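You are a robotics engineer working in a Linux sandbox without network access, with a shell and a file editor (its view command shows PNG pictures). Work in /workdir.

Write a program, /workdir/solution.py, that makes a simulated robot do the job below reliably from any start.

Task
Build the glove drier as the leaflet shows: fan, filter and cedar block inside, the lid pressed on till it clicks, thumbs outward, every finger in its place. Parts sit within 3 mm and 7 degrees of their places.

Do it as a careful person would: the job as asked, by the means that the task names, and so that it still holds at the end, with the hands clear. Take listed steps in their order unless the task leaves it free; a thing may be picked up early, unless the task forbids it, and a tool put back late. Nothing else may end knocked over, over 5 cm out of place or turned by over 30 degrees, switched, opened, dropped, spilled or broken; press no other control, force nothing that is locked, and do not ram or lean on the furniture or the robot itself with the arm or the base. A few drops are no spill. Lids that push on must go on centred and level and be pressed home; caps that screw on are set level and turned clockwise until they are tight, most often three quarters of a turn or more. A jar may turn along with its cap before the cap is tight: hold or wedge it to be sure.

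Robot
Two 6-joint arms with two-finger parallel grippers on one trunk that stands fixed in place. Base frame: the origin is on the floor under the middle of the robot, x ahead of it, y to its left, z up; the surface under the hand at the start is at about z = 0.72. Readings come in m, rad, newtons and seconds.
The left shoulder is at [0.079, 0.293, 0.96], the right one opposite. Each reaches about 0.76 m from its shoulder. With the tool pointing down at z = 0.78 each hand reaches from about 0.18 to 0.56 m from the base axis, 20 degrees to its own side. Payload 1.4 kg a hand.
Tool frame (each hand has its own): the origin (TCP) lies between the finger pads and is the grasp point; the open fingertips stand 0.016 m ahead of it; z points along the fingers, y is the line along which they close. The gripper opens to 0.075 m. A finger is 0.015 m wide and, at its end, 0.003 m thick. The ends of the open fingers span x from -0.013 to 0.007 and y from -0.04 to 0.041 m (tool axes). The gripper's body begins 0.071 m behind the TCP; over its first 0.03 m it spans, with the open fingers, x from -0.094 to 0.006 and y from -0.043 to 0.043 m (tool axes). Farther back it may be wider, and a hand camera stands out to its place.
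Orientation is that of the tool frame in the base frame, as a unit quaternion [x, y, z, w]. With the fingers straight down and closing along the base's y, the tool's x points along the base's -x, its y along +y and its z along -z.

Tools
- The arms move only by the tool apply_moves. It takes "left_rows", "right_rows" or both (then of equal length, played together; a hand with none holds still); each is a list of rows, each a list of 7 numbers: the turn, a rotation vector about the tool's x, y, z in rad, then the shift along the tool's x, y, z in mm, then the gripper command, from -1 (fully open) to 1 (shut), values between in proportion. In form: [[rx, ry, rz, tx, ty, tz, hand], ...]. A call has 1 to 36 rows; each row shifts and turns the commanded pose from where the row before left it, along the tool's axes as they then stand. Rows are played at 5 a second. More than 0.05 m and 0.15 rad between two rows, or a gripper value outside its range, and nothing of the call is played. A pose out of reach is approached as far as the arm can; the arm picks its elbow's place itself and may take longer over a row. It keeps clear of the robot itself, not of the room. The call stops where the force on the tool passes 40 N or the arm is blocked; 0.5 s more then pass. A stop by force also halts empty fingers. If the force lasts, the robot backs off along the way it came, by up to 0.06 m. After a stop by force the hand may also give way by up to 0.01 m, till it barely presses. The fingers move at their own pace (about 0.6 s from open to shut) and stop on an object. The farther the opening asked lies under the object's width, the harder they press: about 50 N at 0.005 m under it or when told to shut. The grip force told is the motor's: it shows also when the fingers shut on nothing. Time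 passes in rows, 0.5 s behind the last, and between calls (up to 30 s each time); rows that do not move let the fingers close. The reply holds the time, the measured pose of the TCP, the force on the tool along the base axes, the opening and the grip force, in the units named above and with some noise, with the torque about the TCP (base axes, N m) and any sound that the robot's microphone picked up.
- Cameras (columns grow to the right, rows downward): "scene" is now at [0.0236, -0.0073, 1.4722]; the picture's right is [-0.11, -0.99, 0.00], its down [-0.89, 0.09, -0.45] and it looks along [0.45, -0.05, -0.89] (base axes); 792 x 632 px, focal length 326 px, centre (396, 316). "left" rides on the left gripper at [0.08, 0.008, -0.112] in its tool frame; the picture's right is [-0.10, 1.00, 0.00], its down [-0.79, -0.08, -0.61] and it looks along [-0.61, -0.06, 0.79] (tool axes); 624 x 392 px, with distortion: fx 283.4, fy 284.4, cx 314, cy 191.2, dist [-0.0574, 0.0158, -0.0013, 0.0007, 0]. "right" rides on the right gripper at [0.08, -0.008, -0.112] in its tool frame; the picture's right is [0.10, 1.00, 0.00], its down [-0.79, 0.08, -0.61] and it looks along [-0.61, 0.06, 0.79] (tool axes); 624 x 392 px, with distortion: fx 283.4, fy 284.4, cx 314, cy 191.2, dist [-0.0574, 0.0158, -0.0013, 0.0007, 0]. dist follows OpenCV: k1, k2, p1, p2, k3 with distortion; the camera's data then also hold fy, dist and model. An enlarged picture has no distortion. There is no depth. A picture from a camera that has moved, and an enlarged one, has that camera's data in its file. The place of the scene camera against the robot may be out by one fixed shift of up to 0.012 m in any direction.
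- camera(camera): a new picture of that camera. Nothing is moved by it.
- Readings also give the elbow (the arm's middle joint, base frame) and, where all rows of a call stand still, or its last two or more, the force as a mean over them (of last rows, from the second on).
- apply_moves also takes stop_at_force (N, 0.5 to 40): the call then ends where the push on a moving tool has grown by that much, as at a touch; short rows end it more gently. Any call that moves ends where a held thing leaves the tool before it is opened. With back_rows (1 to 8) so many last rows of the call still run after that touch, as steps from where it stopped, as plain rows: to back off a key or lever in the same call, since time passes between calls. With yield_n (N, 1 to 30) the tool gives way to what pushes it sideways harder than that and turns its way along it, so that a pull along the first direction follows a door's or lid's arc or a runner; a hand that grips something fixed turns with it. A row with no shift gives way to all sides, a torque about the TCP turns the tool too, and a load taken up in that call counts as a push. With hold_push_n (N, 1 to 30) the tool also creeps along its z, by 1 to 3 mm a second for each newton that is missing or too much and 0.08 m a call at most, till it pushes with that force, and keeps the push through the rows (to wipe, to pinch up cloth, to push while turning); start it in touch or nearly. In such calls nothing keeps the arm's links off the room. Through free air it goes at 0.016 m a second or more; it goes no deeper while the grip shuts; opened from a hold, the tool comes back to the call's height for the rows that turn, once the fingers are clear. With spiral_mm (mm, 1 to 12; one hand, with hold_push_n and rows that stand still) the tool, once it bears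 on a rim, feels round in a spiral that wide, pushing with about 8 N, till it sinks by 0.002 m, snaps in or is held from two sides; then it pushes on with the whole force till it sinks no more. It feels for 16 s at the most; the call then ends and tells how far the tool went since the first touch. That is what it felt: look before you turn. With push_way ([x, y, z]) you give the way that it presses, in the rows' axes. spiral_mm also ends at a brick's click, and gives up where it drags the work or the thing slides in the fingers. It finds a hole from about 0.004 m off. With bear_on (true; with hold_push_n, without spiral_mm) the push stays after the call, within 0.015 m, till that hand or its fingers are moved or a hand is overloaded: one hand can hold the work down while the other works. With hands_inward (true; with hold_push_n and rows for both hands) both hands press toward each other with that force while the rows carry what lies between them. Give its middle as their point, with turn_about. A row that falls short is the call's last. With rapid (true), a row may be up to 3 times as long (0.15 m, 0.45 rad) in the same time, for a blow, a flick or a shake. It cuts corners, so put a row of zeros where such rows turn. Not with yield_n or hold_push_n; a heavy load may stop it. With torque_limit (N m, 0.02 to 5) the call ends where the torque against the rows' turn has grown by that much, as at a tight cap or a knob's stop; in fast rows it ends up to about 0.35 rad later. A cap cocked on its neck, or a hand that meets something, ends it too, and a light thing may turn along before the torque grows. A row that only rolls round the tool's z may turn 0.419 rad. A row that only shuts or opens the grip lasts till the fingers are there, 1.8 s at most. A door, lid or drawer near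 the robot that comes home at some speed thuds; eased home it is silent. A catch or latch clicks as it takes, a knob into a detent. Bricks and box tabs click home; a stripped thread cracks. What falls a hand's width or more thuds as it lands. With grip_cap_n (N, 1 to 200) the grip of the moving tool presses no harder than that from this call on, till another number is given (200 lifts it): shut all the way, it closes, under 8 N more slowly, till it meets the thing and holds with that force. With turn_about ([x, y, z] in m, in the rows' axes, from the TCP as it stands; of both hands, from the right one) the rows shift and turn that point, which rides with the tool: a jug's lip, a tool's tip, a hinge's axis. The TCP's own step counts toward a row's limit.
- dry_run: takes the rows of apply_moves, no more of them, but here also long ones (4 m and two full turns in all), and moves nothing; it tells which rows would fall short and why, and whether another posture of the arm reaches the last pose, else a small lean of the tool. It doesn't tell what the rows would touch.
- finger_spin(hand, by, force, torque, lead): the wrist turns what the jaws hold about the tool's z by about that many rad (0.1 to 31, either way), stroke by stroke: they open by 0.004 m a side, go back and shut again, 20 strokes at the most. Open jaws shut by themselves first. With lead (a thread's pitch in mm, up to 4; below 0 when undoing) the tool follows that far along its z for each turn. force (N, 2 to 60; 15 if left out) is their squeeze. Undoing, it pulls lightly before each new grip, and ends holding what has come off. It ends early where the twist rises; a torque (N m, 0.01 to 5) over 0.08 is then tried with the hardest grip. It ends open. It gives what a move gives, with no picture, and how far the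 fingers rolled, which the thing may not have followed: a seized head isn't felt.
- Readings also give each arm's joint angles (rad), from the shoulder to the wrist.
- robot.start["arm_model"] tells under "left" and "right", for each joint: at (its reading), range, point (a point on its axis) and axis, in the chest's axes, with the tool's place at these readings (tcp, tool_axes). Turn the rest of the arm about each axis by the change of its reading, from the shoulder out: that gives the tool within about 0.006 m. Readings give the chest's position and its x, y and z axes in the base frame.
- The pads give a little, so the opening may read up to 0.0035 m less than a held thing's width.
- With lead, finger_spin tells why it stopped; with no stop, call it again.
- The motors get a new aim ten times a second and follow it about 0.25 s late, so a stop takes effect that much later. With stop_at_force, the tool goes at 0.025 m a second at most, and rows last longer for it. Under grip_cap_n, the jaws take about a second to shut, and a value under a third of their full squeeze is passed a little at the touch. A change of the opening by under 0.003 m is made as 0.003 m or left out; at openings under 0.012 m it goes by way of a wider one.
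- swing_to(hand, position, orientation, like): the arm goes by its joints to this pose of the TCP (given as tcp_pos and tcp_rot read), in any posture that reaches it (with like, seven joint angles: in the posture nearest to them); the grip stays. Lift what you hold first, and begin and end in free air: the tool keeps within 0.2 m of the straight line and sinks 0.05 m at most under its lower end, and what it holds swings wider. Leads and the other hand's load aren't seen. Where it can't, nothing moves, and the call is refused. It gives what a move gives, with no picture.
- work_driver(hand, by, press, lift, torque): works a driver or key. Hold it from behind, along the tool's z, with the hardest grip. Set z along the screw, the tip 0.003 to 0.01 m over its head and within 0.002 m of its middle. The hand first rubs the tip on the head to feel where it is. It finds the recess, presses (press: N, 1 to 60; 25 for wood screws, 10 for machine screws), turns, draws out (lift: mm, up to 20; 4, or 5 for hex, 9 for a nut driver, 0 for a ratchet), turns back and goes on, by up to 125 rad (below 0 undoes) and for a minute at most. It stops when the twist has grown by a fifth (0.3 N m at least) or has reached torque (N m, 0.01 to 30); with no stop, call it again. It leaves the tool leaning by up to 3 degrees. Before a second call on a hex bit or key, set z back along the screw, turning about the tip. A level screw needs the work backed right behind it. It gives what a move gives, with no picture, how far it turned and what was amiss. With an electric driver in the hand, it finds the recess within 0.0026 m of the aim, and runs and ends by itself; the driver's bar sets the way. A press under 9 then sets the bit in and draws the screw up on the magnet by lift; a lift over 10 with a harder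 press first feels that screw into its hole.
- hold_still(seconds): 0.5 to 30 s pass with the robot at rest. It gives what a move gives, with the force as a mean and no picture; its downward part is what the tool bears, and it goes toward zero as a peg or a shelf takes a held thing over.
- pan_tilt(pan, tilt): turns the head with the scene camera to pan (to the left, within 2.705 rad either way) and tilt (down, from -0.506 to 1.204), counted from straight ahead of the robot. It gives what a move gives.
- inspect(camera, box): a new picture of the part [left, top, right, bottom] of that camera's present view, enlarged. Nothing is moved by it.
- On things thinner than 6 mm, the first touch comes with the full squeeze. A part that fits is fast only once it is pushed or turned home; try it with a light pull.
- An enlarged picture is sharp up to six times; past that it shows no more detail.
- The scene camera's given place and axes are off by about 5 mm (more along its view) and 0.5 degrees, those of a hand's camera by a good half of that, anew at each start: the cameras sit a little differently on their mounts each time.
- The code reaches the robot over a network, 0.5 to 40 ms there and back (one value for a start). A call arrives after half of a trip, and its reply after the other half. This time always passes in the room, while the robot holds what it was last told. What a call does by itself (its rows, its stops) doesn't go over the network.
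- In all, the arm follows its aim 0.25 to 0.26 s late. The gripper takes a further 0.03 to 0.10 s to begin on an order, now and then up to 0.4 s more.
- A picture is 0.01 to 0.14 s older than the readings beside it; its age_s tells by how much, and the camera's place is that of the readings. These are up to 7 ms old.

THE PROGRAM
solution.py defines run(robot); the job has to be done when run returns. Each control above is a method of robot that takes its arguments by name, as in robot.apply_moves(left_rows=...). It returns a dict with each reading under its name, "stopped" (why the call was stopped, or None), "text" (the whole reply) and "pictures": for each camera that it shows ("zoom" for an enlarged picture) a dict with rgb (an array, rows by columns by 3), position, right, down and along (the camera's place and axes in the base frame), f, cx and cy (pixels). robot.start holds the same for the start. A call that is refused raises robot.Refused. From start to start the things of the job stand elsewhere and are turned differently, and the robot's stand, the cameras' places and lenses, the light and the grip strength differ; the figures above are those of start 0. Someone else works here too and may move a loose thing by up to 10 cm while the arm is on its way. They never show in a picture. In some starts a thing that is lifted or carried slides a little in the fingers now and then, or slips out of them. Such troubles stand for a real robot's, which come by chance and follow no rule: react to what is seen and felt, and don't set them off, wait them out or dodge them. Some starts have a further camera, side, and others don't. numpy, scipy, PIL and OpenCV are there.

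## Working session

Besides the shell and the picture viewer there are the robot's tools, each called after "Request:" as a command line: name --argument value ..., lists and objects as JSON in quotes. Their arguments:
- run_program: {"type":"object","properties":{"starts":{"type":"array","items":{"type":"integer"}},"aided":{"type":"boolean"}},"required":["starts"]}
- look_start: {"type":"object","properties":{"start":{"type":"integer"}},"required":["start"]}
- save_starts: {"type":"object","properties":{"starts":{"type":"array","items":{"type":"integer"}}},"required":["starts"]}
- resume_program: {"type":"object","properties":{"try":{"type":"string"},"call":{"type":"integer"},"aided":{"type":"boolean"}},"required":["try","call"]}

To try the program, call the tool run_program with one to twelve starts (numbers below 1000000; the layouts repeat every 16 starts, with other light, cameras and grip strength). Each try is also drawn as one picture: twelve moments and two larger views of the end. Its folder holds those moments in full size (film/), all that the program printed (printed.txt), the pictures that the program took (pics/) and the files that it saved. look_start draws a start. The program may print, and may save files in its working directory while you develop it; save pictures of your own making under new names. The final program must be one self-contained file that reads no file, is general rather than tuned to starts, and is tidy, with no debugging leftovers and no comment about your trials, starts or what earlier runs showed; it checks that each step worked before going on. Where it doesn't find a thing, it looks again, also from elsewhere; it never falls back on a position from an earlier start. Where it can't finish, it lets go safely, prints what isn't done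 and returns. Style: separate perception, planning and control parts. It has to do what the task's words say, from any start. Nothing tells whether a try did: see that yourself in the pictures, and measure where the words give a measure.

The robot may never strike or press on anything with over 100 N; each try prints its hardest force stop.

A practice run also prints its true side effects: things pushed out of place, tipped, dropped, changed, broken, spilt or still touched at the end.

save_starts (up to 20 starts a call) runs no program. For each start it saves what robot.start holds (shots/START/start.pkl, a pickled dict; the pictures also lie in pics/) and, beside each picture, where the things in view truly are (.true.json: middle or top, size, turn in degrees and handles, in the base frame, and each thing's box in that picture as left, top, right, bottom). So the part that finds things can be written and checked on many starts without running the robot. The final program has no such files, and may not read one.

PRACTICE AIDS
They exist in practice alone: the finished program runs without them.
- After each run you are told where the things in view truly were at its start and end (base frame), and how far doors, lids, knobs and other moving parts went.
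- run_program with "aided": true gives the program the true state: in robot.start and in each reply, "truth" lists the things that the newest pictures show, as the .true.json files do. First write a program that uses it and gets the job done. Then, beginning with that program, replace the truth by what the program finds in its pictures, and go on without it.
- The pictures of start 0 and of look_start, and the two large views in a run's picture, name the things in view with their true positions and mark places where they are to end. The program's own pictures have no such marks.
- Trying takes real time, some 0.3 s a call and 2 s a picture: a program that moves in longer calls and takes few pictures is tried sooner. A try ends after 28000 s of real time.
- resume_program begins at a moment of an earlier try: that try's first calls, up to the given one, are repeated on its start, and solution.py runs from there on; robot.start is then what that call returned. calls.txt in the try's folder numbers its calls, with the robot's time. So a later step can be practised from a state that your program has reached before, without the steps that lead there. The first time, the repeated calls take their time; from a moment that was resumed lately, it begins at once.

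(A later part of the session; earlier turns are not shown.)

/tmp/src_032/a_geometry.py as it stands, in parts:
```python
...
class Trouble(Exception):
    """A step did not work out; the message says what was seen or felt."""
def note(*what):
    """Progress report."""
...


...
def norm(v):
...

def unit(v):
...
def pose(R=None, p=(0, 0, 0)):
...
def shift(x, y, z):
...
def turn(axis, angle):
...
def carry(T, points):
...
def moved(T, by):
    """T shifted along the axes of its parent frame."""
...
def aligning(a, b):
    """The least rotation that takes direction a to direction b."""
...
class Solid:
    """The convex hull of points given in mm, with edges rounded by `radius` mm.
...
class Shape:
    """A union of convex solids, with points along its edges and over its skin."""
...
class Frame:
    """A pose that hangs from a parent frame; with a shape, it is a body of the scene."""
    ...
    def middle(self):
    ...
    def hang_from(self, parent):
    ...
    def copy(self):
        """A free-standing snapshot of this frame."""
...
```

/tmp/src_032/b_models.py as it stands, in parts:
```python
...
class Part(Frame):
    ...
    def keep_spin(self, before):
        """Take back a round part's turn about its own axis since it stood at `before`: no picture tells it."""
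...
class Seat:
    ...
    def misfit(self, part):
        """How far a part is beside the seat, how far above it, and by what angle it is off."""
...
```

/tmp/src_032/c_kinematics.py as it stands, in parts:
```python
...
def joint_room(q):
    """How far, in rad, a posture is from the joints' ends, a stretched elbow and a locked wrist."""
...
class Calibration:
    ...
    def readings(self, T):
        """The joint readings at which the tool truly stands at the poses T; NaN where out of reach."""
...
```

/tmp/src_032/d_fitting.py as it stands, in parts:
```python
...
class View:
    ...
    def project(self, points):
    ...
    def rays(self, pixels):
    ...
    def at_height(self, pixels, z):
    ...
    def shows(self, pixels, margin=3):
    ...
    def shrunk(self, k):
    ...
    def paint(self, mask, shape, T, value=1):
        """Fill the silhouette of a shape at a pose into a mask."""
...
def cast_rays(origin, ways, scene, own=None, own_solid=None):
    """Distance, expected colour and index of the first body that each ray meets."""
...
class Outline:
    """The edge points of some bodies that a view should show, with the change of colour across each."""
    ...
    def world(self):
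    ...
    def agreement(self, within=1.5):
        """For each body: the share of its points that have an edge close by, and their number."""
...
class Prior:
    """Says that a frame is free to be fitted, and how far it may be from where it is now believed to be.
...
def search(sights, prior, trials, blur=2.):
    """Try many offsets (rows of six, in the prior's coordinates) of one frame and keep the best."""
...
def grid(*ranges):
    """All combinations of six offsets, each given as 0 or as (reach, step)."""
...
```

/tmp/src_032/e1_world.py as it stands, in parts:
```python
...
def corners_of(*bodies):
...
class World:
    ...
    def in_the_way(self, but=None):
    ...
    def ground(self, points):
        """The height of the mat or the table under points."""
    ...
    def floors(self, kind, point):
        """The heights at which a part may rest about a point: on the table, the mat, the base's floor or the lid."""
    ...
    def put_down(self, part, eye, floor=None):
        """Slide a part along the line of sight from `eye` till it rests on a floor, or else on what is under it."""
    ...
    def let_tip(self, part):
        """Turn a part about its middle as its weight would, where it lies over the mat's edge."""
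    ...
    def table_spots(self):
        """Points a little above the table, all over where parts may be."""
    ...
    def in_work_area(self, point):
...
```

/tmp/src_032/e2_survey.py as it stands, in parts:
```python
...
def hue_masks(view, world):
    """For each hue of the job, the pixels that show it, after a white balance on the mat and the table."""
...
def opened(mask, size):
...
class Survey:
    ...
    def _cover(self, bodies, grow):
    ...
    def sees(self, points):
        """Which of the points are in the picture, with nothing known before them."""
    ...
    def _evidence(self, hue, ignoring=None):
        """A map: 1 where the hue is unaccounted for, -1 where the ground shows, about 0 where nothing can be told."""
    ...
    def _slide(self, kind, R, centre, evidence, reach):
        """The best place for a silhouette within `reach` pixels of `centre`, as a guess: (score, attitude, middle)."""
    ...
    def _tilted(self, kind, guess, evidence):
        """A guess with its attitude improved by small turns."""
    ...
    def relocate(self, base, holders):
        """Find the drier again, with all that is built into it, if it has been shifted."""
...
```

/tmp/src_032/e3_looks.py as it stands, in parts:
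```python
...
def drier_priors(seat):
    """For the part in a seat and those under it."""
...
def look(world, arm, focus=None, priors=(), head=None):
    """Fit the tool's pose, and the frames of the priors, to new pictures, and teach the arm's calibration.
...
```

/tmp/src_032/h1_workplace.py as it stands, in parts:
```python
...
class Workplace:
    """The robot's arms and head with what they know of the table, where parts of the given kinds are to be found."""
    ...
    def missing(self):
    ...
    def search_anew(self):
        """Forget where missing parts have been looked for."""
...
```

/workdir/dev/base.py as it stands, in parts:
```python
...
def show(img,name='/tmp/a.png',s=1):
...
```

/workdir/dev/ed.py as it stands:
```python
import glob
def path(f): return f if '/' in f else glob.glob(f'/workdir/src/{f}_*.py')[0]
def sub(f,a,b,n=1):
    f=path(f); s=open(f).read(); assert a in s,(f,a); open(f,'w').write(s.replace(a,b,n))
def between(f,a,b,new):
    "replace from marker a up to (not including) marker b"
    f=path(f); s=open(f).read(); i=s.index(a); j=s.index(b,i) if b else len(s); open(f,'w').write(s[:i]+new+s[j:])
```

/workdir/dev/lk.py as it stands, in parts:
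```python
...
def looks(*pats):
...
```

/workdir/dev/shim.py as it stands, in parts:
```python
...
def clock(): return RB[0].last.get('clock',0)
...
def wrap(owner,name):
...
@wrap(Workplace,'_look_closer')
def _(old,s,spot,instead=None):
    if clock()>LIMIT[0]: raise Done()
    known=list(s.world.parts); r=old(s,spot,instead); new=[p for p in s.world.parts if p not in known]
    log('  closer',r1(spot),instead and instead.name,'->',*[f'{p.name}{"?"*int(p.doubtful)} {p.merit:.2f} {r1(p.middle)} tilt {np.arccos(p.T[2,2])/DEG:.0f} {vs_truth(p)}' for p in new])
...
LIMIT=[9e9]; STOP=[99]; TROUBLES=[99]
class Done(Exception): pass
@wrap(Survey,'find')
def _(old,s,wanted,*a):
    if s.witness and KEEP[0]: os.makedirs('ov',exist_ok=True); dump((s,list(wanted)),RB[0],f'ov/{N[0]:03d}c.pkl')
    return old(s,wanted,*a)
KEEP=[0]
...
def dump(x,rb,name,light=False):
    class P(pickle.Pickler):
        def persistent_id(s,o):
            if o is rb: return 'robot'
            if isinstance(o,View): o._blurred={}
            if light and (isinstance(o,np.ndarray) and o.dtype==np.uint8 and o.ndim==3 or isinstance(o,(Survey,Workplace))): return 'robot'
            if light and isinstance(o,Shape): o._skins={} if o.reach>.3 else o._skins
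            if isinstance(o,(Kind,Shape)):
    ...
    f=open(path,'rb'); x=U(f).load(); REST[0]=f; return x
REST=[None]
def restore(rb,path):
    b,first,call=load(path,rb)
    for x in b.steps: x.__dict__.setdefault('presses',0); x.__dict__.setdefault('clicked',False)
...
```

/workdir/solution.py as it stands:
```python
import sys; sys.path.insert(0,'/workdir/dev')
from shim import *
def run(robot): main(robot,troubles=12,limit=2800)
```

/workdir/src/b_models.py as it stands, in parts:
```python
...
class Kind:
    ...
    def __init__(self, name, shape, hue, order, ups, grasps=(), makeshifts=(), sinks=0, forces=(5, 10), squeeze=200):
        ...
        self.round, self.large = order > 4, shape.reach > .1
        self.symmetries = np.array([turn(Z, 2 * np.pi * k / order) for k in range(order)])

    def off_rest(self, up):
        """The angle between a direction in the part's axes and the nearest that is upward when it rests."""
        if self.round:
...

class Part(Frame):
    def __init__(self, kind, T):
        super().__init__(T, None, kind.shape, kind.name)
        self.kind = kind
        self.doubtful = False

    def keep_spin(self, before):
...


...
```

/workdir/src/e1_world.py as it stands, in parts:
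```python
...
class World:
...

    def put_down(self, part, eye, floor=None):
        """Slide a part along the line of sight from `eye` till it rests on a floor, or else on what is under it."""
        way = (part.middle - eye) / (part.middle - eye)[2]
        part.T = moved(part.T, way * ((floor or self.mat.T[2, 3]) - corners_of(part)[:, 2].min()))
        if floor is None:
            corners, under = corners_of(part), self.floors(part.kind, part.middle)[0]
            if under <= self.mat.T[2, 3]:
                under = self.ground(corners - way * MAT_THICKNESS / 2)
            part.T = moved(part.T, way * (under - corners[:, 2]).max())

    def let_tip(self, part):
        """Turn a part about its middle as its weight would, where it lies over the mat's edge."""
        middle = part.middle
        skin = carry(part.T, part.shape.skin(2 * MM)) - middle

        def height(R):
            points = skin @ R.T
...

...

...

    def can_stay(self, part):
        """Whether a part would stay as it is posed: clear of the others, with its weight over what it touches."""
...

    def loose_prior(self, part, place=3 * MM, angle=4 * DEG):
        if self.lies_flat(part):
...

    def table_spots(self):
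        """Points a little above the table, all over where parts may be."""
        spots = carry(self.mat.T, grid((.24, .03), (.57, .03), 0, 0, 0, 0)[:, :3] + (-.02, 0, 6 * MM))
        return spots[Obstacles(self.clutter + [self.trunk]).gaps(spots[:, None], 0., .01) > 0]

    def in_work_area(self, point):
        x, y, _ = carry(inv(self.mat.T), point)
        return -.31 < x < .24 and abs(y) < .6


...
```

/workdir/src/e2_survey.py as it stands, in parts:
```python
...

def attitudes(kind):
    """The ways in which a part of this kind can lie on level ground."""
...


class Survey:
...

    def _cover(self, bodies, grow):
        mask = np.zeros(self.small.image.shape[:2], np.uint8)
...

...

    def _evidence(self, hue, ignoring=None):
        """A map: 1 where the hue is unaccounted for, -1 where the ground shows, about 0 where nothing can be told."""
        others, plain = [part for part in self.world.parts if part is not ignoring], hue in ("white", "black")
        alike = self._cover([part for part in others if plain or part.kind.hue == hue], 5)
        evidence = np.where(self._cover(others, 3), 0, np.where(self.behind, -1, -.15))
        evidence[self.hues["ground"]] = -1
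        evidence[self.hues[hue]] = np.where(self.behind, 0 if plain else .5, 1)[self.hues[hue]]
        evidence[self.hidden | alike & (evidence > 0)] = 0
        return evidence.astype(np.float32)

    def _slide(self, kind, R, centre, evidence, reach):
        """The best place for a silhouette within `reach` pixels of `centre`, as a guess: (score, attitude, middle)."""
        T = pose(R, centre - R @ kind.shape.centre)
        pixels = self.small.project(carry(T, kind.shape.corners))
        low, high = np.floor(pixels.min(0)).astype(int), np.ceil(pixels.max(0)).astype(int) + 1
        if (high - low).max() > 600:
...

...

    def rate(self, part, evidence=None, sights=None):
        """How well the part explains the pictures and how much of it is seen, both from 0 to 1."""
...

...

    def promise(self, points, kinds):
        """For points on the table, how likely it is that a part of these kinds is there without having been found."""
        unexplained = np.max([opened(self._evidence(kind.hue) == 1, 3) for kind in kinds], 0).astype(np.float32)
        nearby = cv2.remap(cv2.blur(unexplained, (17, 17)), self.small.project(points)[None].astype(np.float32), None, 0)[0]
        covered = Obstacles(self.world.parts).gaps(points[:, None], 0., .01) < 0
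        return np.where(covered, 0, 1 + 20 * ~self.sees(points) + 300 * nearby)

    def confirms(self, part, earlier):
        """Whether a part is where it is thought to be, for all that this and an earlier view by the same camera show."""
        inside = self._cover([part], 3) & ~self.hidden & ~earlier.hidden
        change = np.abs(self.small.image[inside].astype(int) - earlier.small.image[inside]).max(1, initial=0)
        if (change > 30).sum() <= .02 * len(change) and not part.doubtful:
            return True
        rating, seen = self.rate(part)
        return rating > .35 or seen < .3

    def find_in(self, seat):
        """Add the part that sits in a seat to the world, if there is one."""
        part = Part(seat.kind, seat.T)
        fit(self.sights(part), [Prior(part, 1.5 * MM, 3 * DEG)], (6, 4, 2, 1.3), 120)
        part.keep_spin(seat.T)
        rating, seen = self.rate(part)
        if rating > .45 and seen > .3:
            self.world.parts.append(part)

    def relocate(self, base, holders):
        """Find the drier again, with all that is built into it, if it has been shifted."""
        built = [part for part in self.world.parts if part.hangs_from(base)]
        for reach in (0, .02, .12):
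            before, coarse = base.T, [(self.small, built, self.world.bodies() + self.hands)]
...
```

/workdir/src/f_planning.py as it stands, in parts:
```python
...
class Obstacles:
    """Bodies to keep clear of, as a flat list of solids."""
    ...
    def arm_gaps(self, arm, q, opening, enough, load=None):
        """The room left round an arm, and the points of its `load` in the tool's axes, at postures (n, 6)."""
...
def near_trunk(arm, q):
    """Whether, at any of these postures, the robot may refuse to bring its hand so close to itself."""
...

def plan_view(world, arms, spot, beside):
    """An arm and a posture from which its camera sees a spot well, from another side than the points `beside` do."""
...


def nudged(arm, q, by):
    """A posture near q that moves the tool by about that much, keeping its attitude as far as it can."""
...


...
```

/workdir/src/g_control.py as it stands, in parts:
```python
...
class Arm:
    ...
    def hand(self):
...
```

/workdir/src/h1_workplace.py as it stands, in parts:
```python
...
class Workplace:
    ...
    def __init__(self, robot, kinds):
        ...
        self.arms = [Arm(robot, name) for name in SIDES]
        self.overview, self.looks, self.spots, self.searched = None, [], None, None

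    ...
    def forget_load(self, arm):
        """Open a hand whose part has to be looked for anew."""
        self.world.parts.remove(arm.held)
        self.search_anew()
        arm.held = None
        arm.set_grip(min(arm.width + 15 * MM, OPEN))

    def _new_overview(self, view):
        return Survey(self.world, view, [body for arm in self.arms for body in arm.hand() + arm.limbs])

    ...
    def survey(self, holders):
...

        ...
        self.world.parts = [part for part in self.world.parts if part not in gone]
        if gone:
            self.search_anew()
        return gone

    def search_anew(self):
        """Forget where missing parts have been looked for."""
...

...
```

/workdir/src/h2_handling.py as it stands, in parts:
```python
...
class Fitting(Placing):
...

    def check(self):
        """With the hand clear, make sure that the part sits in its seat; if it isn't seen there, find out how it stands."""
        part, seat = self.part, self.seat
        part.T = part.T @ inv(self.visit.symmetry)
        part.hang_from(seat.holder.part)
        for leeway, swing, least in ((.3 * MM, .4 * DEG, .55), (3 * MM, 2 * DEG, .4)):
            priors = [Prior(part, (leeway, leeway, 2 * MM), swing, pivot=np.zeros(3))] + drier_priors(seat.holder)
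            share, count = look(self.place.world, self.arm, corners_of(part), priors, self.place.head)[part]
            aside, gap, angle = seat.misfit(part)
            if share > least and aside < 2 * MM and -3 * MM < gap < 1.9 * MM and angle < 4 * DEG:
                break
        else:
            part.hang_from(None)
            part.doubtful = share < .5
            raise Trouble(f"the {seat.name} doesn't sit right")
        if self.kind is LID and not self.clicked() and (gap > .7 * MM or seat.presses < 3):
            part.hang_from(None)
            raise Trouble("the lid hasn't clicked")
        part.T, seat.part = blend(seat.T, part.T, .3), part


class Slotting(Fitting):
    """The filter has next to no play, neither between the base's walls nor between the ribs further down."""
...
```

View /tmp/a.jpg

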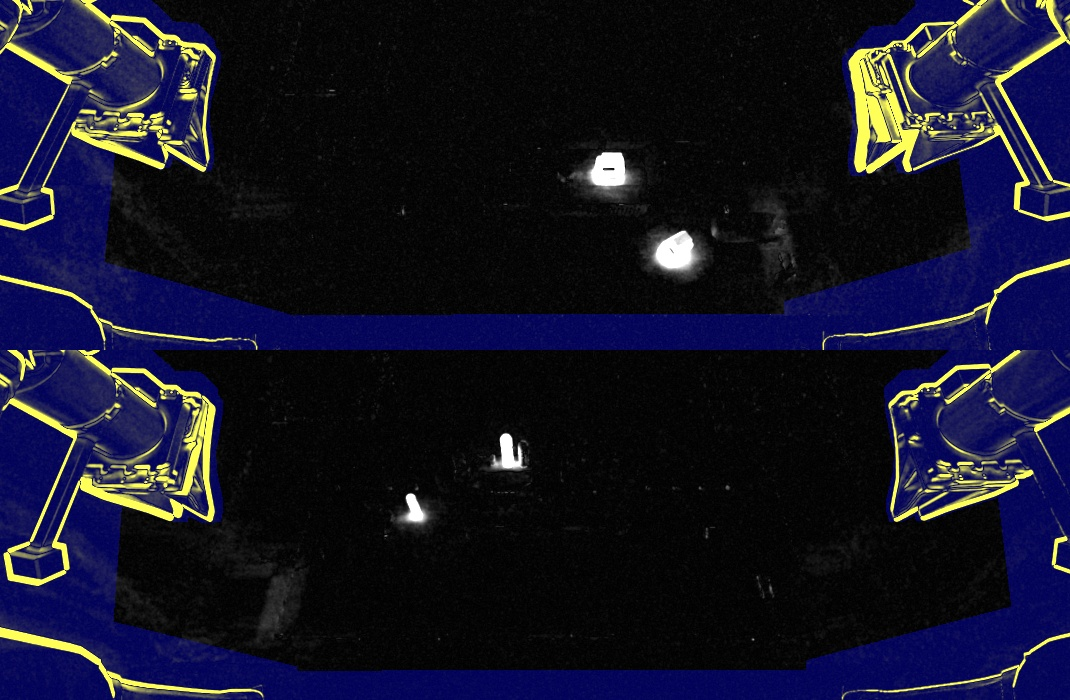

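```bash
cd /workdir && python3 - <<'E'
import sys; sys.path.insert(0,'dev')
from ed import *
# ---------------- world
between('e1','    def put_down(','    def let_tip','''    def put_down(self, part, eye, floor=None):
        """Slide a part along the line of sight from `eye` till it rests on a floor, or else on what is nearest under it."""
        way, height = (part.middle - eye) / (part.middle - eye)[2], part.middle[2]
        part.T = moved(part.T, way * ((floor or self.mat.T[2, 3]) - corners_of(part)[:, 2].min()))
        if floor is None:
            corners, rises = corners_of(part), np.arange(0, .2, 1.5 * MM)
            part.T = moved(part.T, way * (self.ground(corners - way * MAT_THICKNESS / 2) - corners[:, 2]).max())
            line = part.middle + np.outer(rises, way)
            near = [other for other in self.parts
                    if other is not part and norm(line - other.middle).min() < other.shape.reach + part.shape.reach]
            if near:
                free = Obstacles(near).gaps(part.skin() + (line - part.middle)[:, None], -1.5 * MM, MM) > 0
                landings = np.flatnonzero(free & ~np.r_[False, free[:-1]])
                part.T = moved(part.T, way * rises[min(landings, key=lambda k: abs(line[k, 2] - height), default=0)])

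''')
between('e1','    def can_stay(','    def loose_prior','''    def _gaps(self, part, points, but=()):
        """How far the points are from the mat, the table and the parts other than this one."""
        near = [body for body in [self.mat, self.table] + self.parts
                if body is not part and norm(body.middle - part.middle) < body.shape.reach + part.shape.reach]
        return np.min([body.shape.distance(carry(inv(body.T), points)) for body in near], 0)

    def has_room(self, part):
        """Whether the place of a part isn't taken by something else."""
        return (self._gaps(part, (part.skin() + part.middle) / 2) < 0).mean() < .35

    def can_stay(self, part):
        """Whether a part would stay as it is posed: clear of the others, with its weight over what it touches."""
        skin = part.skin()
        gaps, sunk = self._gaps(part, skin), self.ground(skin[:, None] + box(2.5 * MM, 2.5 * MM, 0)).min(1) - skin[:, 2]
        if (gaps < -3 * MM).mean() > .03 or sunk.max() > 4 * MM:
            return False
        gaps = np.min([gaps] + [body.shape.distance(carry(inv(body.T), skin)) for body in self.clutter], 0)
        feet = skin[gaps < 2.5 * MM, :2].astype(np.float32)
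        return len(feet) > 2 and cv2.pointPolygonTest(cv2.convexHull(feet), tuple(part.middle[:2]), True) > -3 * MM

''')
sub('e1','def _gaps(self, part, points, but=()):','def _gaps(self, part, points):')
between('e1','    def table_spots(','    def in_work_area','''    def table_spots(self):
        """Points a little above the table, or above the drier where that stands, all over where parts may be."""
        spots = carry(self.mat.T, grid((.24, .03), (.57, .03), 0, 0, 0, 0)[:, :3] + (-.02, 0, 0))
        spots[:, 2] = [self.floors(THUMB, spot)[-1] + 10 * MM for spot in spots]
        return spots[Obstacles(self.clutter + [self.trunk]).gaps(spots[:, None], 0., .01) > 0]

''')
# ---------------- parts
sub('b','''        self.kind = kind
        self.doubtful = False
''','''        self.kind, self.doubtful = kind, False
        self.merit, self.floor, self.rivals = 0., None, []

    def skin(self):
        return carry(self.T, self.shape.skin(max(3 * MM, self.shape.reach / 15)))

    def turned_over(self, axis):
        """The pose after half a turn about one of its own axes through its middle."""
        return self.T @ shift(*self.shape.centre) @ turn(axis, np.pi) @ shift(*-self.shape.centre)
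''')
sub('b','''class Part(Frame):
''','''class Part(Frame):
    """A thing of some kind. One found in pictures has a `merit` from 0 to 1, the height of the `floor` that it
    was taken to stand level on, if any, and as `rivals` other poses that the pictures suggest."""

''')
# ---------------- survey
between('e2','def attitudes(kind):','    def _cover(','''def attitudes(kind, ups):
    """The ways in which a part of this kind can lie with one of these directions of its own pointing upward."""
    for up in ups:
        order = len(kind.symmetries) if up[2] == 1 else 1
        for yaw in np.arange(0, 2 * np.pi / order - 1e-6, (5 if kind.large else 15) * DEG):
            yield rot(Z * yaw) @ aligning(up, Z)


def tumbles(kind):
    """Directions in a part's axes, spread over all that may point upward once it has fallen."""
    ups = np.array([up for up in itertools.product((-1, 0, 1), repeat=3) if any(up)], float)
    if len(kind.symmetries) > 1:
        ups = ups[(ups[:, 1] == 0) & (ups[:, 0] >= 0) if kind.round else ups @ (2, 1, 0) >= 0]
    return unit(ups[ups[:, 2] > 0] * (.3, .15, 1) if kind.large else ups)


def distinct(kind, guesses, count, apart):
    """The best few of the guesses (score, attitude, middle) that differ in attitude by at least an angle."""
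    def differ(A, B):
        return max(np.trace(A @ S[:3, :3] @ B.T) for S in kind.symmetries) < 1 + 2 * np.cos(apart)

    chosen = []
    for guess in sorted(guesses, key=lambda guess: -guess[0]):
        if len(chosen) < count and guess[0] > 0 and all(differ(guess[1], other[1]) for other in chosen):
            chosen.append(guess)
    return chosen


def best_first(parts):
    return sorted(parts, key=lambda part: -part.merit)


class Survey:
    """The parts that one view shows.

    `hands` are the robot's own bodies, which may hide them. A `witness` is another survey of the
    same state of things, whose picture helps to tell how a part lies. An `earlier` survey by the
    same camera, from a time when no part was missing, tells where something has changed.
    """

    PIXEL = 1.6 * MM

    def __init__(self, world, view, hands, witness=None, earlier=None):
        self.world, self.view, self.eye = world, view, view.frame.T[:3, 3]
        self.hands, self.witness = [body.copy() for body in hands], witness
        self.small = view.shrunk(max(round(view.f * self.PIXEL / (self.eye[2] - .72) / 1.15), 1))
        self.hues = hue_masks(self.small, world)
        self.beyond = cv2.dilate(1 - self._cover([world.table], 1).astype(np.uint8), np.ones((7, 7))) > 0
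        self.behind = self.beyond | self._cover(world.clutter, 3)
        self.hidden = self._cover([world.plate], 5) | self._cover(hands, 11)
        self.change, self.stood = (self._change_since(earlier), earlier.stands) if earlier else (None, [])
        self.stands, self._maps = [], {}

    def _change_since(self, earlier):
        """For each pixel, by how much its colour has changed; not a number where that can't be told."""
        change = np.abs(cv2.GaussianBlur(self.small.image.astype(np.float32) - earlier.small.image, (0, 0), .7)).max(2)
        return np.where(self.hidden | earlier.hidden, np.nan, change)

''')
between('e2','    def _evidence(','    def _slide(','''    def _evidence(self, hue, ignoring=None):
        """A map: 1 where the hue is unaccounted for, -1 where the ground shows, about 0 where nothing can be told."""
        others, plain = [part for part in self.world.parts if part is not ignoring], hue in ("white", "black")
        key = hue, self.behind.sum(), np.array([part.T for part in others]).tobytes()
        if key not in self._maps:
            evidence = np.where(self.behind & ~self._cover(others, 3) | self.hues["ground"], -1, -.15)
            sign = np.where(self.behind, 0 if plain else .5, 1)
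            sign[self._cover([body for part in others for body in look_alikes(part, hue)], 5)] = 0
            if self.change is not None:
                told = (sign < 1) & (self.change >= 0) & ~self._cover(shifted(self.stood, others), 5)
                sign = np.where(told, np.where(self.change > 20, 1, -.15), sign)
            self._maps = {key: np.where(self.hidden, 0, np.where(self.hues[hue], sign, evidence)).astype(np.float32)}
        return self._maps[key]

''')
sub('e2','def attitudes(kind, ups):','''def look_alikes(part, hue):
    """The part, or its dark spots, as far as their pixels may pass for a hue."""
    if hue == "black" and part.kind.hue == "white":
        return [Frame(part.T, None, shape) for shape in part.kind.dark_spots]
    return [part] if hue in ("white", "black", part.kind.hue) else []


def shifted(before, now):
    """Those of the bodies at two times that have no match at the other."""
    def unmatched(bodies, others):
        return [body for body in bodies if not any(other.shape is body.shape and norm(other.middle - body.middle) < 3 * MM
                                                   and other.T[:3, 2] @ body.T[:3, 2] > .99 for other in others)]

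    return unmatched(before, now) + unmatched(now, before)


def attitudes(kind, ups):''')
sub('b','''        self.symmetries = np.array([turn(Z, 2 * np.pi * k / order) for k in range(order)])
''','''        self.symmetries = np.array([turn(Z, 2 * np.pi * k / order) for k in range(order)])
        self.dark_spots = [Shape([Solid(solid.corners / MM, BLACK, traced=False)])
                           for solid in shape.solids if hue == "white" and solid.colour.max() < 90]
''')
between('e2','    def rate(','    def promise(','''    def _fill(self, part):
        """How well the colours within and round the part's silhouette bear it out, and how much of it is in view."""
        evidence = self._evidence(part.kind.hue, part)
        inside = self.small.paint(np.zeros(evidence.shape, np.uint8), part.shape, part.T)
        core = np.argwhere(cv2.erode(inside, np.ones((3, 3))))
        if not len(core):
            return 0., 0.
        ring = cv2.dilate(inside, np.ones((9, 9))) > cv2.dilate(inside, np.ones((5, 5)))
        spill, core = (evidence[ring] == 1).sum() / len(core), core[::len(core) // 400 + 1]
        near = [body for body in self.world.parts if body is not part and norm(body.middle - part.middle) < .25]
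        shown = (cast_rays(self.eye, self.small.rays(core[:, ::-1]), [part] + near)[2] < 1) & ~self.hidden[tuple(core.T)]
        values = evidence[tuple(core.T)]
        hits, untold, misses = [(shown & test).mean() for test in (values > 0, values == 0, values == -1)]
        worth, weight = self.witness._fill(part) if self.witness and untold > .1 else (0, 0)
        fill = (hits + untold * (.7 + weight * (worth - .7))) / max(hits + untold + 2 * (misses + spill), .25 * shown.mean(), .01)
        return fill, shown.mean() * self.view.shows(self.view.project(corners_of(part))).mean()

    def rate(self, part, sights=None):
        """How well the part explains the pictures and how much of it is seen, both from 0 to 1."""
        shares, counts = np.array([Outline(*sight, 150).agreement(1.4)[0] for sight in sights or self.sights(part)]).T
        fill, seen = self._fill(part)
        return shares @ counts / max(counts.sum(), 1) * fill, seen

    def _try(self, kind, T, floor=None, eye=None):
        """A part whose pose is fitted to the edges, starting from T, level on a floor or else freely.

        With the `eye` whose picture suggested that pose, what it can't tell is sought in the other pictures.
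        """
        part, free = Part(kind, T), floor is None
        height = 3 * MM if self.witness and free else .1 * MM
        self.world.put_down(part, self.eye if eye is None else eye, floor)
        sights = self.sights(part)
        cameras = [Prior(view.frame, 1.2 * MM, 0) for view, _, _ in sights[1:]]
        if eye is not None:
            search(sights, Prior(part, .01, .3, aligning(Z, part.middle - eye)),
                   grid(0, 0, (.02, .002), (.42, .07), (.42, .07), 0), 2.5)
        for spreads in ((6, 4, 2.5) if self.witness else (4, 2.5), (2, 1.3)):
            if eye is None:
                self.world.put_down(part, self.eye, floor)
            before = part.local
            fit(sights, [Prior(part, (5 * MM, 5 * MM, height), np.array([free, free, 1]) * 8 * DEG)] + cameras, spreads, 120)
            part.keep_spin(before)
        rating, seen = self.rate(part, sights)
        upright = part.T[2, 2] > .7
        plain = rating > .6 and upright and not free and len(self.world.floors(kind, part.middle)) == 1
        part.doubtful, part.floor = seen < .5 or not (plain or self.witness and rating > .68), floor
        part.merit = rating * min(.65 + seen, 4 * seen, 1) * self.world.in_work_area(part.middle) * self.world.has_room(part)
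        part.merit *= 1 - .08 * free - .06 * (not upright) - .25 * (not self.world.can_stay(part))
        return part

    def _tipped(self, part):
        """The pose that a part takes if it tips over the mat's edge."""
        part = Part(part.kind, part.T)
        for _ in range(2):
            self.world.let_tip(part)
            self.world.put_down(part, self.eye)
        return part.T

    def _explain(self, kind, blob):
        """Poses for a part of this kind on a blob of pixels: level ones first, and the wilder ones while none is good."""
        evidence, low, high = self._evidence(kind.hue), blob.min(0), blob.max(0)
        ways = self.small.rays(blob[::len(blob) // 60 + 1])
        distances = np.minimum(cast_rays(self.eye, ways, [self.world.mat, self.world.table] + self.world.parts)[0], 2)
        backdrop = max(np.median(self.eye[2] + distances * ways[:, 2]), self.world.mat.T[2, 3])
        centre = self.small.at_height((low + high) / 2, backdrop + .02)
        size = self.small.f * kind.shape.reach / norm(centre - self.eye)
        if len(blob) < size ** 2 * (.3 if kind.large else .04) or ways[:, 2].mean() > -.3 or not self.world.in_work_area(centre):
            return []
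        reach = int(max((high - low).max() / 2 - size / 2, size * .7))

        def guesses(ups):
            return sorted((self._slide(kind, R, centre, evidence, reach) for R in attitudes(kind, ups)), key=lambda g: -g[0])

        def posed(guess):
            return pose(guess[1], guess[2] - guess[1] @ kind.shape.centre)

        def best():
            return max([part.merit for part in tried], default=0)

        level = guesses(kind.ups)
        level = [guess for guess in level if guess[0] > max(.7 * level[0][0], 0)]
        level = level[:4] + [guess for guess in level[4:] if guess[1][2, 2] > .9][:1]
        tried = [self._try(kind, posed(guess), floor) for guess in level for floor in self.world.floors(kind, guess[2])]
        if best() < .88 and not kind.large:
            astride = [part for part in best_first(tried) if np.ptp(self.world.ground(corners_of(part)))]
            tried += [self._try(kind, self._tipped(part)) for part in astride[:4]]
        if best() < .75 and kind is not BASE:
            rough = distinct(kind, level + guesses(tumbles(kind)), 12, 30 * DEG)
            tilted = distinct(kind, [self._tilted(kind, guess, evidence) for guess in rough], 6, 15 * DEG)
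            tried += [self._try(kind, posed(guess)) for guess in tilted + level[:2]]
        if best() < .7 and self.witness:
            tried += [self._try(kind, part.T, eye=self.eye) for part in best_first(tried)[:5]]
        if 0 < best() < .88 and not kind.large:
            part = best_first(tried)[0]
            poses = [part.turned_over(axis) for axis in ((X, Y, Z) if len(kind.symmetries) == 1 else (X,))]
            tried += [self._try(kind, T, part.floor) for T in poses if T[2, 2] > -.9]
        return tried

    def _follow_up(self, hint, eye):
        """Poses about one that was suggested from another eye, and about its rivals."""
        tried = []
        for part in [hint] + hint.rivals:
            if max([other.merit for other in tried], default=0) < .75:
                tried += [self._try(part.kind, part.T, part.floor), self._try(part.kind, part.T, eye=eye)]
        return tried

    def _settle_on(self, tried):
        """The best of the poses tried for a part, with its rivals."""
        part, *others = best_first(tried)
        guesses = distinct(part.kind, [(other.merit, other.T[:3, :3], other) for other in tried], 6, 15 * DEG)
        part.rivals = [other for _, _, other in guesses[1:]]
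        if not self.witness and part.merit < .88:
            part.doubtful |= any(other.merit > part.merit - .12 and abs(other.T[2, 2] - part.T[2, 2]) > .3 for other in others)
        if part.kind in (FILTER, CEDAR) and (part.T[2, 2] < -.7 or 0 < part.T[2, 2] < .7):
            part.T = part.turned_over(X)   # both ends look alike; the top is the end that a toppling thing falls to
        return part

    def find(self, wanted, hint=None, least=.33):
        """Add parts of the wanted kinds to the world, one for each time that a kind is listed, best matches first.

        The `hint` is a part as the witness has suggested it.
        """
        wanted, known = list(wanted), {}
        for hue in ("rust", "yellow", "teal", "purple", "blue", "white", "black"):
            while any(kind.hue == hue for kind in wanted):
                evidence = self._evidence(hue)
                joined = cv2.dilate(opened(evidence == 1, 3 if hue in ("white", "black") else 2), np.ones((5, 5)))
                count, labels = cv2.connectedComponents(joined)
                groups = [self._follow_up(hint, self.witness.eye)] if hint and hint.kind.hue == hue else []
                for blob in (cv2.findNonZero(((labels == k) & (evidence == 1)).astype(np.uint8)) for k in range(1, count)):
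                    for kind in dict.fromkeys(kind for kind in wanted if kind.hue == hue):
                        key = kind, blob.tobytes()
                        if key not in known:
                            known[key] = self._explain(kind, blob[:, 0])
                        groups.append(known[key])
                groups = [best_first(tried) for tried in groups if tried and max(part.merit for part in tried) > least]
                if not groups:
                    break
                part = self._settle_on(max(groups, key=lambda tried: tried[0].merit))
                self.world.parts.append(part)
                wanted.remove(part.kind)
                hint = None if hint and hint.kind is part.kind and (part.kind not in wanted or not self.world.has_room(hint)) else hint
                known = {key: tried for key, tried in known.items()
                         if all(norm(other.middle - part.middle) > 2 * part.shape.reach for other in tried)}

''')
between('e2','    def promise(','    def relocate(','''    def promise(self, points, kinds):
        """For points on the table, how likely it is that a part of these kinds is there without having been found."""
        unexplained = np.max([opened(self._evidence(kind.hue) == 1, 3) for kind in kinds], 0).astype(np.float32)
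        nearby = cv2.remap(cv2.blur(unexplained, (17, 17)), self.small.project(points)[None].astype(np.float32), None, 0)[0]
        covered = Obstacles(self.world.parts).gaps(points[:, None], 0., .01) < 0
        return np.where(covered, 0, 1 + 20 * ~self.sees(points) + 300 * nearby)

    def confirms(self, part, earlier):
        """Whether a part is where it is thought to be, for all that this and an earlier view by the same camera show."""
        inside = self._cover([part], 3) & ~self.hidden & ~earlier.hidden
        change = np.abs(self.small.image[inside].astype(int) - earlier.small.image[inside]).max(1, initial=0)
        if (change > 30).sum() <= .02 * len(change) and not part.doubtful:
            return True
        rating, seen = self.rate(part)
        return rating > .35 or seen < .3

    def find_in(self, seat):
        """Add the part that sits in a seat, or on its mouth, to the world, if there is one."""
        tried = []
        for gap in np.array([0, .5, 1]) * seat.kind.sinks:
            part = Part(seat.kind, moved(seat.T, gap * Z))
            fit(self.sights(part), [Prior(part, 1.5 * MM, 3 * DEG)], (6, 4, 2, 1.3), 120)
            part.keep_spin(seat.T)
            rating, seen = self.rate(part)
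            part.merit, part.doubtful = rating * (seen > .3) * (1 if gap else 1.1), rating < .6
            tried.append(part)
        self.world.parts += [part for part in best_first(tried)[:1] if part.merit > .5]

''')
# ---------------- workplace
sub('h1','self.overview, self.looks, self.spots, self.searched = None, [], None, None','self.overview, self.complete, self.looks, self.spots, self.chances = None, None, [], None, None')
sub('h1','''        self.world.parts.remove(arm.held)
        self.search_anew()
''','''        self.world.parts.remove(arm.held)
        self.search_anew([arm.held])
''')
sub('h1','for body in arm.hand() + arm.limbs])','for body in arm.hand() + arm.limbs], None, self.complete)')
sub('h1','''        if gone:
            self.search_anew()
''','''        if gone:
            self.search_anew(gone)
''')
between('h1','    def search_anew(',None,'''    def search_anew(self, lost=()):
        """Forget where missing parts have been looked for; they are likeliest near where the `lost` ones were last."""
        self.spots = self.world.table_spots()
        self.chances = 1 + sum((5 * np.exp(-(norm((self.spots - part.middle)[:, :2]) / .11) ** 2) for part in lost),
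                               np.zeros(len(self.spots)))

    def find_missing(self, open_seats):
        known = list(self.world.parts)
        self._find(self.overview, open_seats, least=.2)
        for part in self.world.parts:
            part.doubtful |= part not in known
        self._clear_doubts(open_seats)
        if not self.missing():
            self.complete, self.overview.stands = self.overview, [part.copy() for part in self.world.parts]

    def _find(self, survey, open_seats, **options):
        for seat in open_seats:
            if seat.kind in self.missing() and not any(norm(part.T[:3, 3] - seat.T[:3, 3]) < .015 for part in self.world.parts):
                survey.find_in(seat)
        survey.find(self.missing(), **options)

    def _look_closer(self, spot, open_seats, instead_of=None):
        """Look for what is missing about a spot, through a hand's camera and from a new side; gives that survey."""
        earlier = [self.overview] + [survey for there, survey in self.looks if norm(there - spot) < .04]
        arm, q = plan_view(self.world, self.arms, spot, np.array([survey.eye for survey in earlier]), instead_of)
        self.travel(arm, q)
        look(self.world, arm)
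        view = arm.picture(spot + box(.06, .06, .025) * (2.5 if instead_of and instead_of.kind.large else 1))
        view.frame = arm.eye.copy()
        if instead_of:
            self.world.parts.remove(instead_of)
        survey = Survey(self.world, view, arm.hand(), earlier[-1])
        self.looks.append((spot, survey))
        self._find(survey, open_seats, hint=instead_of)
        return survey

    def _likeliest_spot(self):
        """Where to look next for what is missing, if anywhere: the more often a spot was seen, the less it promises."""
        promise = self.overview.promise(self.spots, self.missing()) * self.chances
        nearness = np.exp(-(norm(self.spots[:, None] - self.spots) / .04) ** 2)
        return self.spots[(nearness @ promise * promise ** .5).argmax()] if promise.max() > 1.7 else None

    def _clear_doubts(self, open_seats=()):
        """Look closer at doubtful parts, and then, while any is missing, at the likeliest places first."""
        checked, self.looks = [], []
        while True:
            doubtful = [part for part in self.world.parts if part.doubtful
                        and sum(norm(part.middle - spot) < .03 for spot in checked) < 2]
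            spot = doubtful[0].middle if doubtful else self._likeliest_spot() if self.missing() else None
            if spot is None:
                return
            checked.append(spot)
            distance = norm((self.spots - spot)[:, :2])
            seen = distance < .035
            try:
                seen |= self._look_closer(spot, open_seats, *doubtful[:1]).sees(self.spots) & (distance < .07)
            except Trouble as trouble:
                note(f"no closer look: {trouble}")
            self.chances[seen & (not doubtful)] *= .08
''')
between('f','def plan_view(','def nudged(','''def plan_view(world, arms, spot, beside, sought=None):
    """An arm and a posture from which its camera sees a spot well, from another side than the points `beside` do.

    The part `sought` is what is thought to be there.
    """
    ways = np.array([rot(Z * bearing) @ rot(Y * slant) @ Z for bearing in np.arange(0, 360, 20) * DEG
                     for slant in np.array([8, 22, 36, 50, 62]) * DEG])
    obstacles, others, choices = Obstacles(world.in_the_way()), Obstacles(world.in_the_way(but=sought)), []
    targets = sought.skin() if sought else spot + grid((.02, .01), (.02, .01), 0, 0, 0, 0)[:, :3]
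    targets = targets[::len(targets) // 25 + 1]
    lines = targets[:, None] + ways[:, None, None] * np.arange(4, 200, 4)[:, None] * MM
    hidden = (others.gaps(lines.reshape(-1, *lines.shape[2:]), -MM, MM) < 0).reshape(len(ways), -1).mean(1)
    parallax = np.arccos(np.clip((ways @ unit(beside - spot).T).max(1), -1, 1))
    costs = np.maximum(40 * DEG - parallax, 0) * 3 + 3 * np.abs(.87 - ways[:, 2]) + 4 * hidden
    eyes = np.array([pose(aligning(Z, -way) @ rot(Z * roll) @ rot(-X * 14 * DEG), spot + way * distance) for way in ways
                     for distance in (.24, .3) for roll in np.arange(0, 360, 30) * DEG])
    costs = np.repeat(np.where(hidden < .8, costs, np.inf), len(eyes) // len(ways))
    for arm in arms:
        postures = arm.model.readings(eyes @ inv(arm.eye.local))
        room = joint_room(postures)
        choices += [(costs[k] + max(.3 - room[k], 0) * 2, arm, postures[k]) for k in np.flatnonzero((room > .06) & (costs < 9))]
    for _, arm, q in sorted(choices, key=lambda choice: choice[0]):
        if arm.model.pose(q)[2, 3] > world.mat.T[2, 3] + .11 and obstacles.arm_gaps(arm, q[None], OPEN, .03)[0] > .02:
            if not near_trunk(arm, q[None]) or arm.allows(q[None]):
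                return arm, q
    raise Trouble("no hand can look there")


''')
between('h2','    def check(self):','        if self.kind is LID and not self.clicked()','''    def check(self):
        """With the hand clear, make sure that the part sits in its seat; if it isn't seen there, find out how it stands.

        It may have stayed as it was let go, or have dropped the rest of the way.
        """
        part, seat, best = self.part, self.seat, 0
        part.T = left = part.T @ inv(self.visit.symmetry)
        part.hang_from(seat.holder.part)
        for start, leeway, swing, least in ((left, .3, .4, .55), (seat.T, .3, .4, .55), (left, 3, 2, .4)):
            before, part.T = part.local, start
            priors = [Prior(part, np.array([leeway, leeway, 2]) * MM, swing * DEG, pivot=np.zeros(3))]
            share, _ = look(self.place.world, self.arm, corners_of(part), priors + drier_priors(seat.holder), self.place.head)[part]
            if share < best - .03:
                part.local = before
            best, (aside, gap, angle) = max(share, best), seat.misfit(part)
            if best > least and aside < 2 * MM and -3 * MM < gap < 1.9 * MM and angle < 4 * DEG:
                break
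        else:
            part.hang_from(None)
            part.doubtful = best < .5
            raise Trouble(f"the {seat.name} doesn't sit right")
''')
sub('dev/shim.py','''def _(old,s,spot,instead=None):
    if clock()>LIMIT[0]: raise Done()
    known=list(s.world.parts); r=old(s,spot,instead)''','''def _(old,s,spot,seats,instead=None):
    if clock()>LIMIT[0]: raise Done()
    known=list(s.world.parts); r=old(s,spot,seats,instead)''')
sub('dev/shim.py',"""@wrap(Survey,'find')
def _(old,s,wanted,*a):
    if s.witness and KEEP[0]: os.makedirs('ov',exist_ok=True); dump((s,list(wanted)),RB[0],f'ov/{N[0]:03d}c.pkl')
    return old(s,wanted,*a)""","""@wrap(Workplace,'_find')
def _(old,s,survey,seats,**k):
    if KEEP[0] and s.missing(): os.makedirs('ov',exist_ok=True); dump((survey,s.missing(),seats,k,RB[0].last.get('truth')),RB[0],f'ov/{N[0]:03d}{"c" if survey.witness else "s"}.pkl')
    return old(s,survey,seats,**k)""")
sub('dev/shim.py',"            if isinstance(o,View): o._blurred={}\n","            if isinstance(o,View): o._blurred={}\n            if isinstance(o,Survey): o._maps={}\n")
sub('dev/shim.py',"REST=[None]\n","REST=[None]\nSurvey.change=None; Survey.stood=[]; Survey._maps={}; Part.merit=0; Part.floor=None; Part.rivals=[]; Workplace.complete=None\n")
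E
cat dev/build.sh; (time python3 dev/o1.py 028_start35 028_start37 028_start38 028_start39 028_start40 028_start41) > /tmp/o1a.txt 2>&1 & (time python3 dev/o1.py 028_start42 028_start43 028_start44 028_start45 028_start47 028_start33) > /tmp/o1b.txt 2>&1; wait; cat /tmp/o1a.txt /tmp/o1b.txt | cut -c1-110
```

```text
#!/bin/bash
# single-file build -> $1 (default /workdir/solution.py)
cd /workdir; python3 - "${1:-/workdir/solution.py}" <<'P'
import glob,sys
s='\n\n'.join(open(f).read().rstrip('\n')+'\n' for f in sorted(glob.glob('src/*.py')))
s=s.replace("                part.merit = merit\n","")
open(sys.argv[1],'w').write(s); compile(s,'solution','exec')
P
028_start35 missing []
   thumb ? 0.76 [555.5 -138.1 753.0] 0 was [555.7 -138.2 753.0]
   thumb ? 0.7 [234.4 286.4 753.0] 0 was [234.6 286.5 753.0]
   long finger ? 0.85 [521.7 -396.0 766.5] 0 was [522.2 -396.4 766.5]
   filter ? 0.73 [276.0 -469.4 729.6] 95 was [275.8 -469.3 729.5]
   palm ? 0.81 [459.4 -439.6 768.2] 1 was [459.8 -440.1 767.9]
   palm ? 0.61 [395.6 506.8 735.2] 89 was [395.9 507.6 733.9]
   fan ? 0.82 [552.6 437.0 741.0] 0 was [552.8 437.2 741.0]
   wrist tube ? 0.75 [353.6 199.0 758.0] 0 was [353.9 198.9 758.0]
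   wrist tube ? 0.72 [435.7 -271.8 760.5] 169 was [445.5 -279.0 758.0]
028_start37 missing []
   thumb ? 0.79 [515.4 444.6 753.0] 0 was [515.5 444.8 753.0]
   cedar block ? 0.5 [182.3 -266.2 752.8] 106 was [181.7 -262.0 738.0]
   palm  0.84 [374.6 -364.2 768.0] 0 was [374.6 -364.1 768.0]
   palm  0.84 [361.3 391.8 768.0] 0 was [361.3 391.7 768.0]
028_start38 missing []
   thumb ? 0.78 [573.0 -130.3 753.0] 0 was [572.7 -130.1 753.0]
   palm  0.91 [283.8 -441.5 768.0] 0 was [283.7 -441.5 768.0]
   palm ? 0.65 [571.8 407.1 768.1] 0 was [572.7 407.7 767.9]
028_start39 missing []
   thumb ? 0.5 [208.2 294.7 730.0] 94 was [208.6 294.7 729.0]
   little finger ? 0.79 [581.8 30.8 745.0] 0 was [582.9 30.8 745.0]
   medium finger ? 0.82 [592.9 -7.5 752.0] 0 was [606.0 -7.7 737.9]
   medium finger ? 0.58 [386.2 475.8 728.0] 90 was [385.9 475.3 728.0]
   palm  0.83 [448.7 408.6 768.0] 0 was [448.6 408.6 768.0]
   palm ? 0.8 [413.9 -435.4 768.0] 0 was [413.6 -435.7 768.0]
028_start40 missing []
   thumb ? 0.71 [383.1 170.3 753.0] 0 was [383.3 170.4 753.0]
   palm  0.85 [385.2 -263.9 768.0] 0 was [385.2 -263.8 768.0]
   palm  0.75 [328.5 336.4 768.0] 0 was [328.5 336.4 768.0]
028_start41 missing []
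   thumb ? 0.78 [524.6 -295.7 753.0] 0 was [523.8 -295.3 753.1]
   little finger ? 0.73 [544.7 242.8 746.0] 21 was [555.3 248.8 727.4]
   medium finger ? 0.89 [523.0 122.8 761.0] 0 was [521.1 122.5 762.1]
   palm  0.83 [388.2 -218.0 768.0] 0 was [388.2 -218.0 768.0]
   palm  0.69 [376.9 374.2 768.0] 0 was [377.1 374.1 768.0]

real	5m2.099s
user	4m59.605s
sys	0m1.005s
028_start42 missing []
   cedar block ? 0.89 [363.5 -495.7 739.5] 16 was [363.2 -495.9 739.0]
   thumb ? 0.77 [554.3 -372.7 729.0] 90 was [550.3 -372.4 728.9]
   little finger ? 0.71 [554.4 237.3 727.5] 90 was [554.1 237.5 726.7]
   palm  0.84 [327.7 -352.4 768.0] 0 was [327.7 -352.5 768.0]
   palm ? 0.73 [504.1 445.8 734.0] 90 was [504.5 446.9 734.0]
   wrist tube ? 0.89 [193.6 279.5 758.0] 0 was [193.0 279.6 758.0]
028_start43 missing []
   cedar block ? 0.8 [289.9 -450.8 738.6] 16 was [290.4 -449.9 739.0]
   thumb ? 0.74 [465.7 328.8 753.0] 0 was [466.0 328.9 753.0]
   little finger ? 0.75 [614.2 220.8 727.5] 90 was [614.9 219.8 727.2]
   medium finger ? 0.82 [570.9 -48.6 761.0] 0 was [571.3 -48.6 761.0]
   palm  0.91 [460.8 -360.5 768.0] 0 was [460.7 -360.4 768.0]
   palm  0.78 [420.0 215.2 768.0] 0 was [420.0 215.2 768.0]
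   fan ? 0.36 [525.2 392.9 759.5] 64 was [601.4 400.5 736.3]
   wrist tube ? 0.37 [582.0 394.0 751.0] 90 was [530.4 397.2 755.7]
028_start44 missing []
   thumb ? 0.8 [615.8 -91.7 729.0] 90 was [616.4 -91.5 727.9]
   long finger ? 0.86 [524.7 -456.5 766.5] 0 was [525.0 -456.8 766.5]
   palm  0.84 [438.4 183.7 768.0] 0 was [438.3 183.7 768.0]
   palm ? 0.56 [618.4 -423.7 734.0] 90 was [619.8 -424.3 734.0]
   wrist tube ? 0.72 [372.0 400.6 753.3] 14 was [372.2 401.0 752.6]
   fan ? 0.68 [263.3 220.0 742.1] 1 was [263.7 220.4 741.0]
028_start45 missing []
   thumb ? 0.85 [417.6 434.5 753.0] 0 was [416.5 433.6 753.0]
   little finger ? 0.75 [522.0 -436.0 754.0] 0 was [520.9 -435.1 755.4]
   medium finger ? 0.88 [504.5 46.5 761.0] 0 was [504.8 46.6 761.0]
   medium finger ? 0.87 [510.5 -54.5 761.0] 0 was [510.9 -54.5 761.0]
   filter ? 0.96 [411.6 -433.4 744.0] 0 was [411.8 -433.8 743.9]
   palm  0.8 [390.7 219.9 768.0] 0 was [390.8 219.9 768.0]
   palm ? 0.78 [212.7 -472.5 758.5] 29 was [206.0 -473.7 761.3]
   wrist tube ? 0.71 [554.8 391.7 753.6] 10 was [554.5 391.4 754.1]
   wrist tube ? 0.71 [321.3 -222.3 758.0] 0 was [321.2 -222.3 758.0]
028_start47 missing []
   thumb ? 0.79 [605.2 364.1 729.0] 90 was [604.6 364.8 728.9]
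   thumb ? 0.77 [560.3 34.7 753.0] 0 was [560.6 34.7 753.0]
   medium finger ? 0.77 [609.5 216.2 732.0] 99 was [609.5 216.1 731.7]
   medium finger ? 0.62 [261.5 317.6 761.0] 0 was [261.3 317.3 761.0]
   palm  0.84 [405.6 203.5 768.0] 0 was [405.6 203.4 768.0]
   palm ? 0.67 [558.8 -512.9 734.0] 90 was [559.0 -513.1 734.0]
   wrist tube ? 0.68 [436.2 -430.3 758.0] 0 was [435.9 -430.2 758.0]
028_start33 missing []
   thumb ? 0.83 [593.1 -414.0 744.0] 0 was [593.4 -414.3 744.0]
   cedar block ? 0.61 [184.1 -362.2 740.2] 110 was [181.4 -363.1 738.6]
   medium finger ? 0.47 [216.4 175.0 761.0] 0 was [216.9 175.0 761.0]
   palm  0.92 [374.7 -413.1 768.0] 0 was [374.7 -413.1 768.0]
   palm  0.84 [246.0 330.0 768.0] 0 was [245.9 330.0 768.0]

real	5m0.390s
user	4m56.457s
sys	0m1.188s
```

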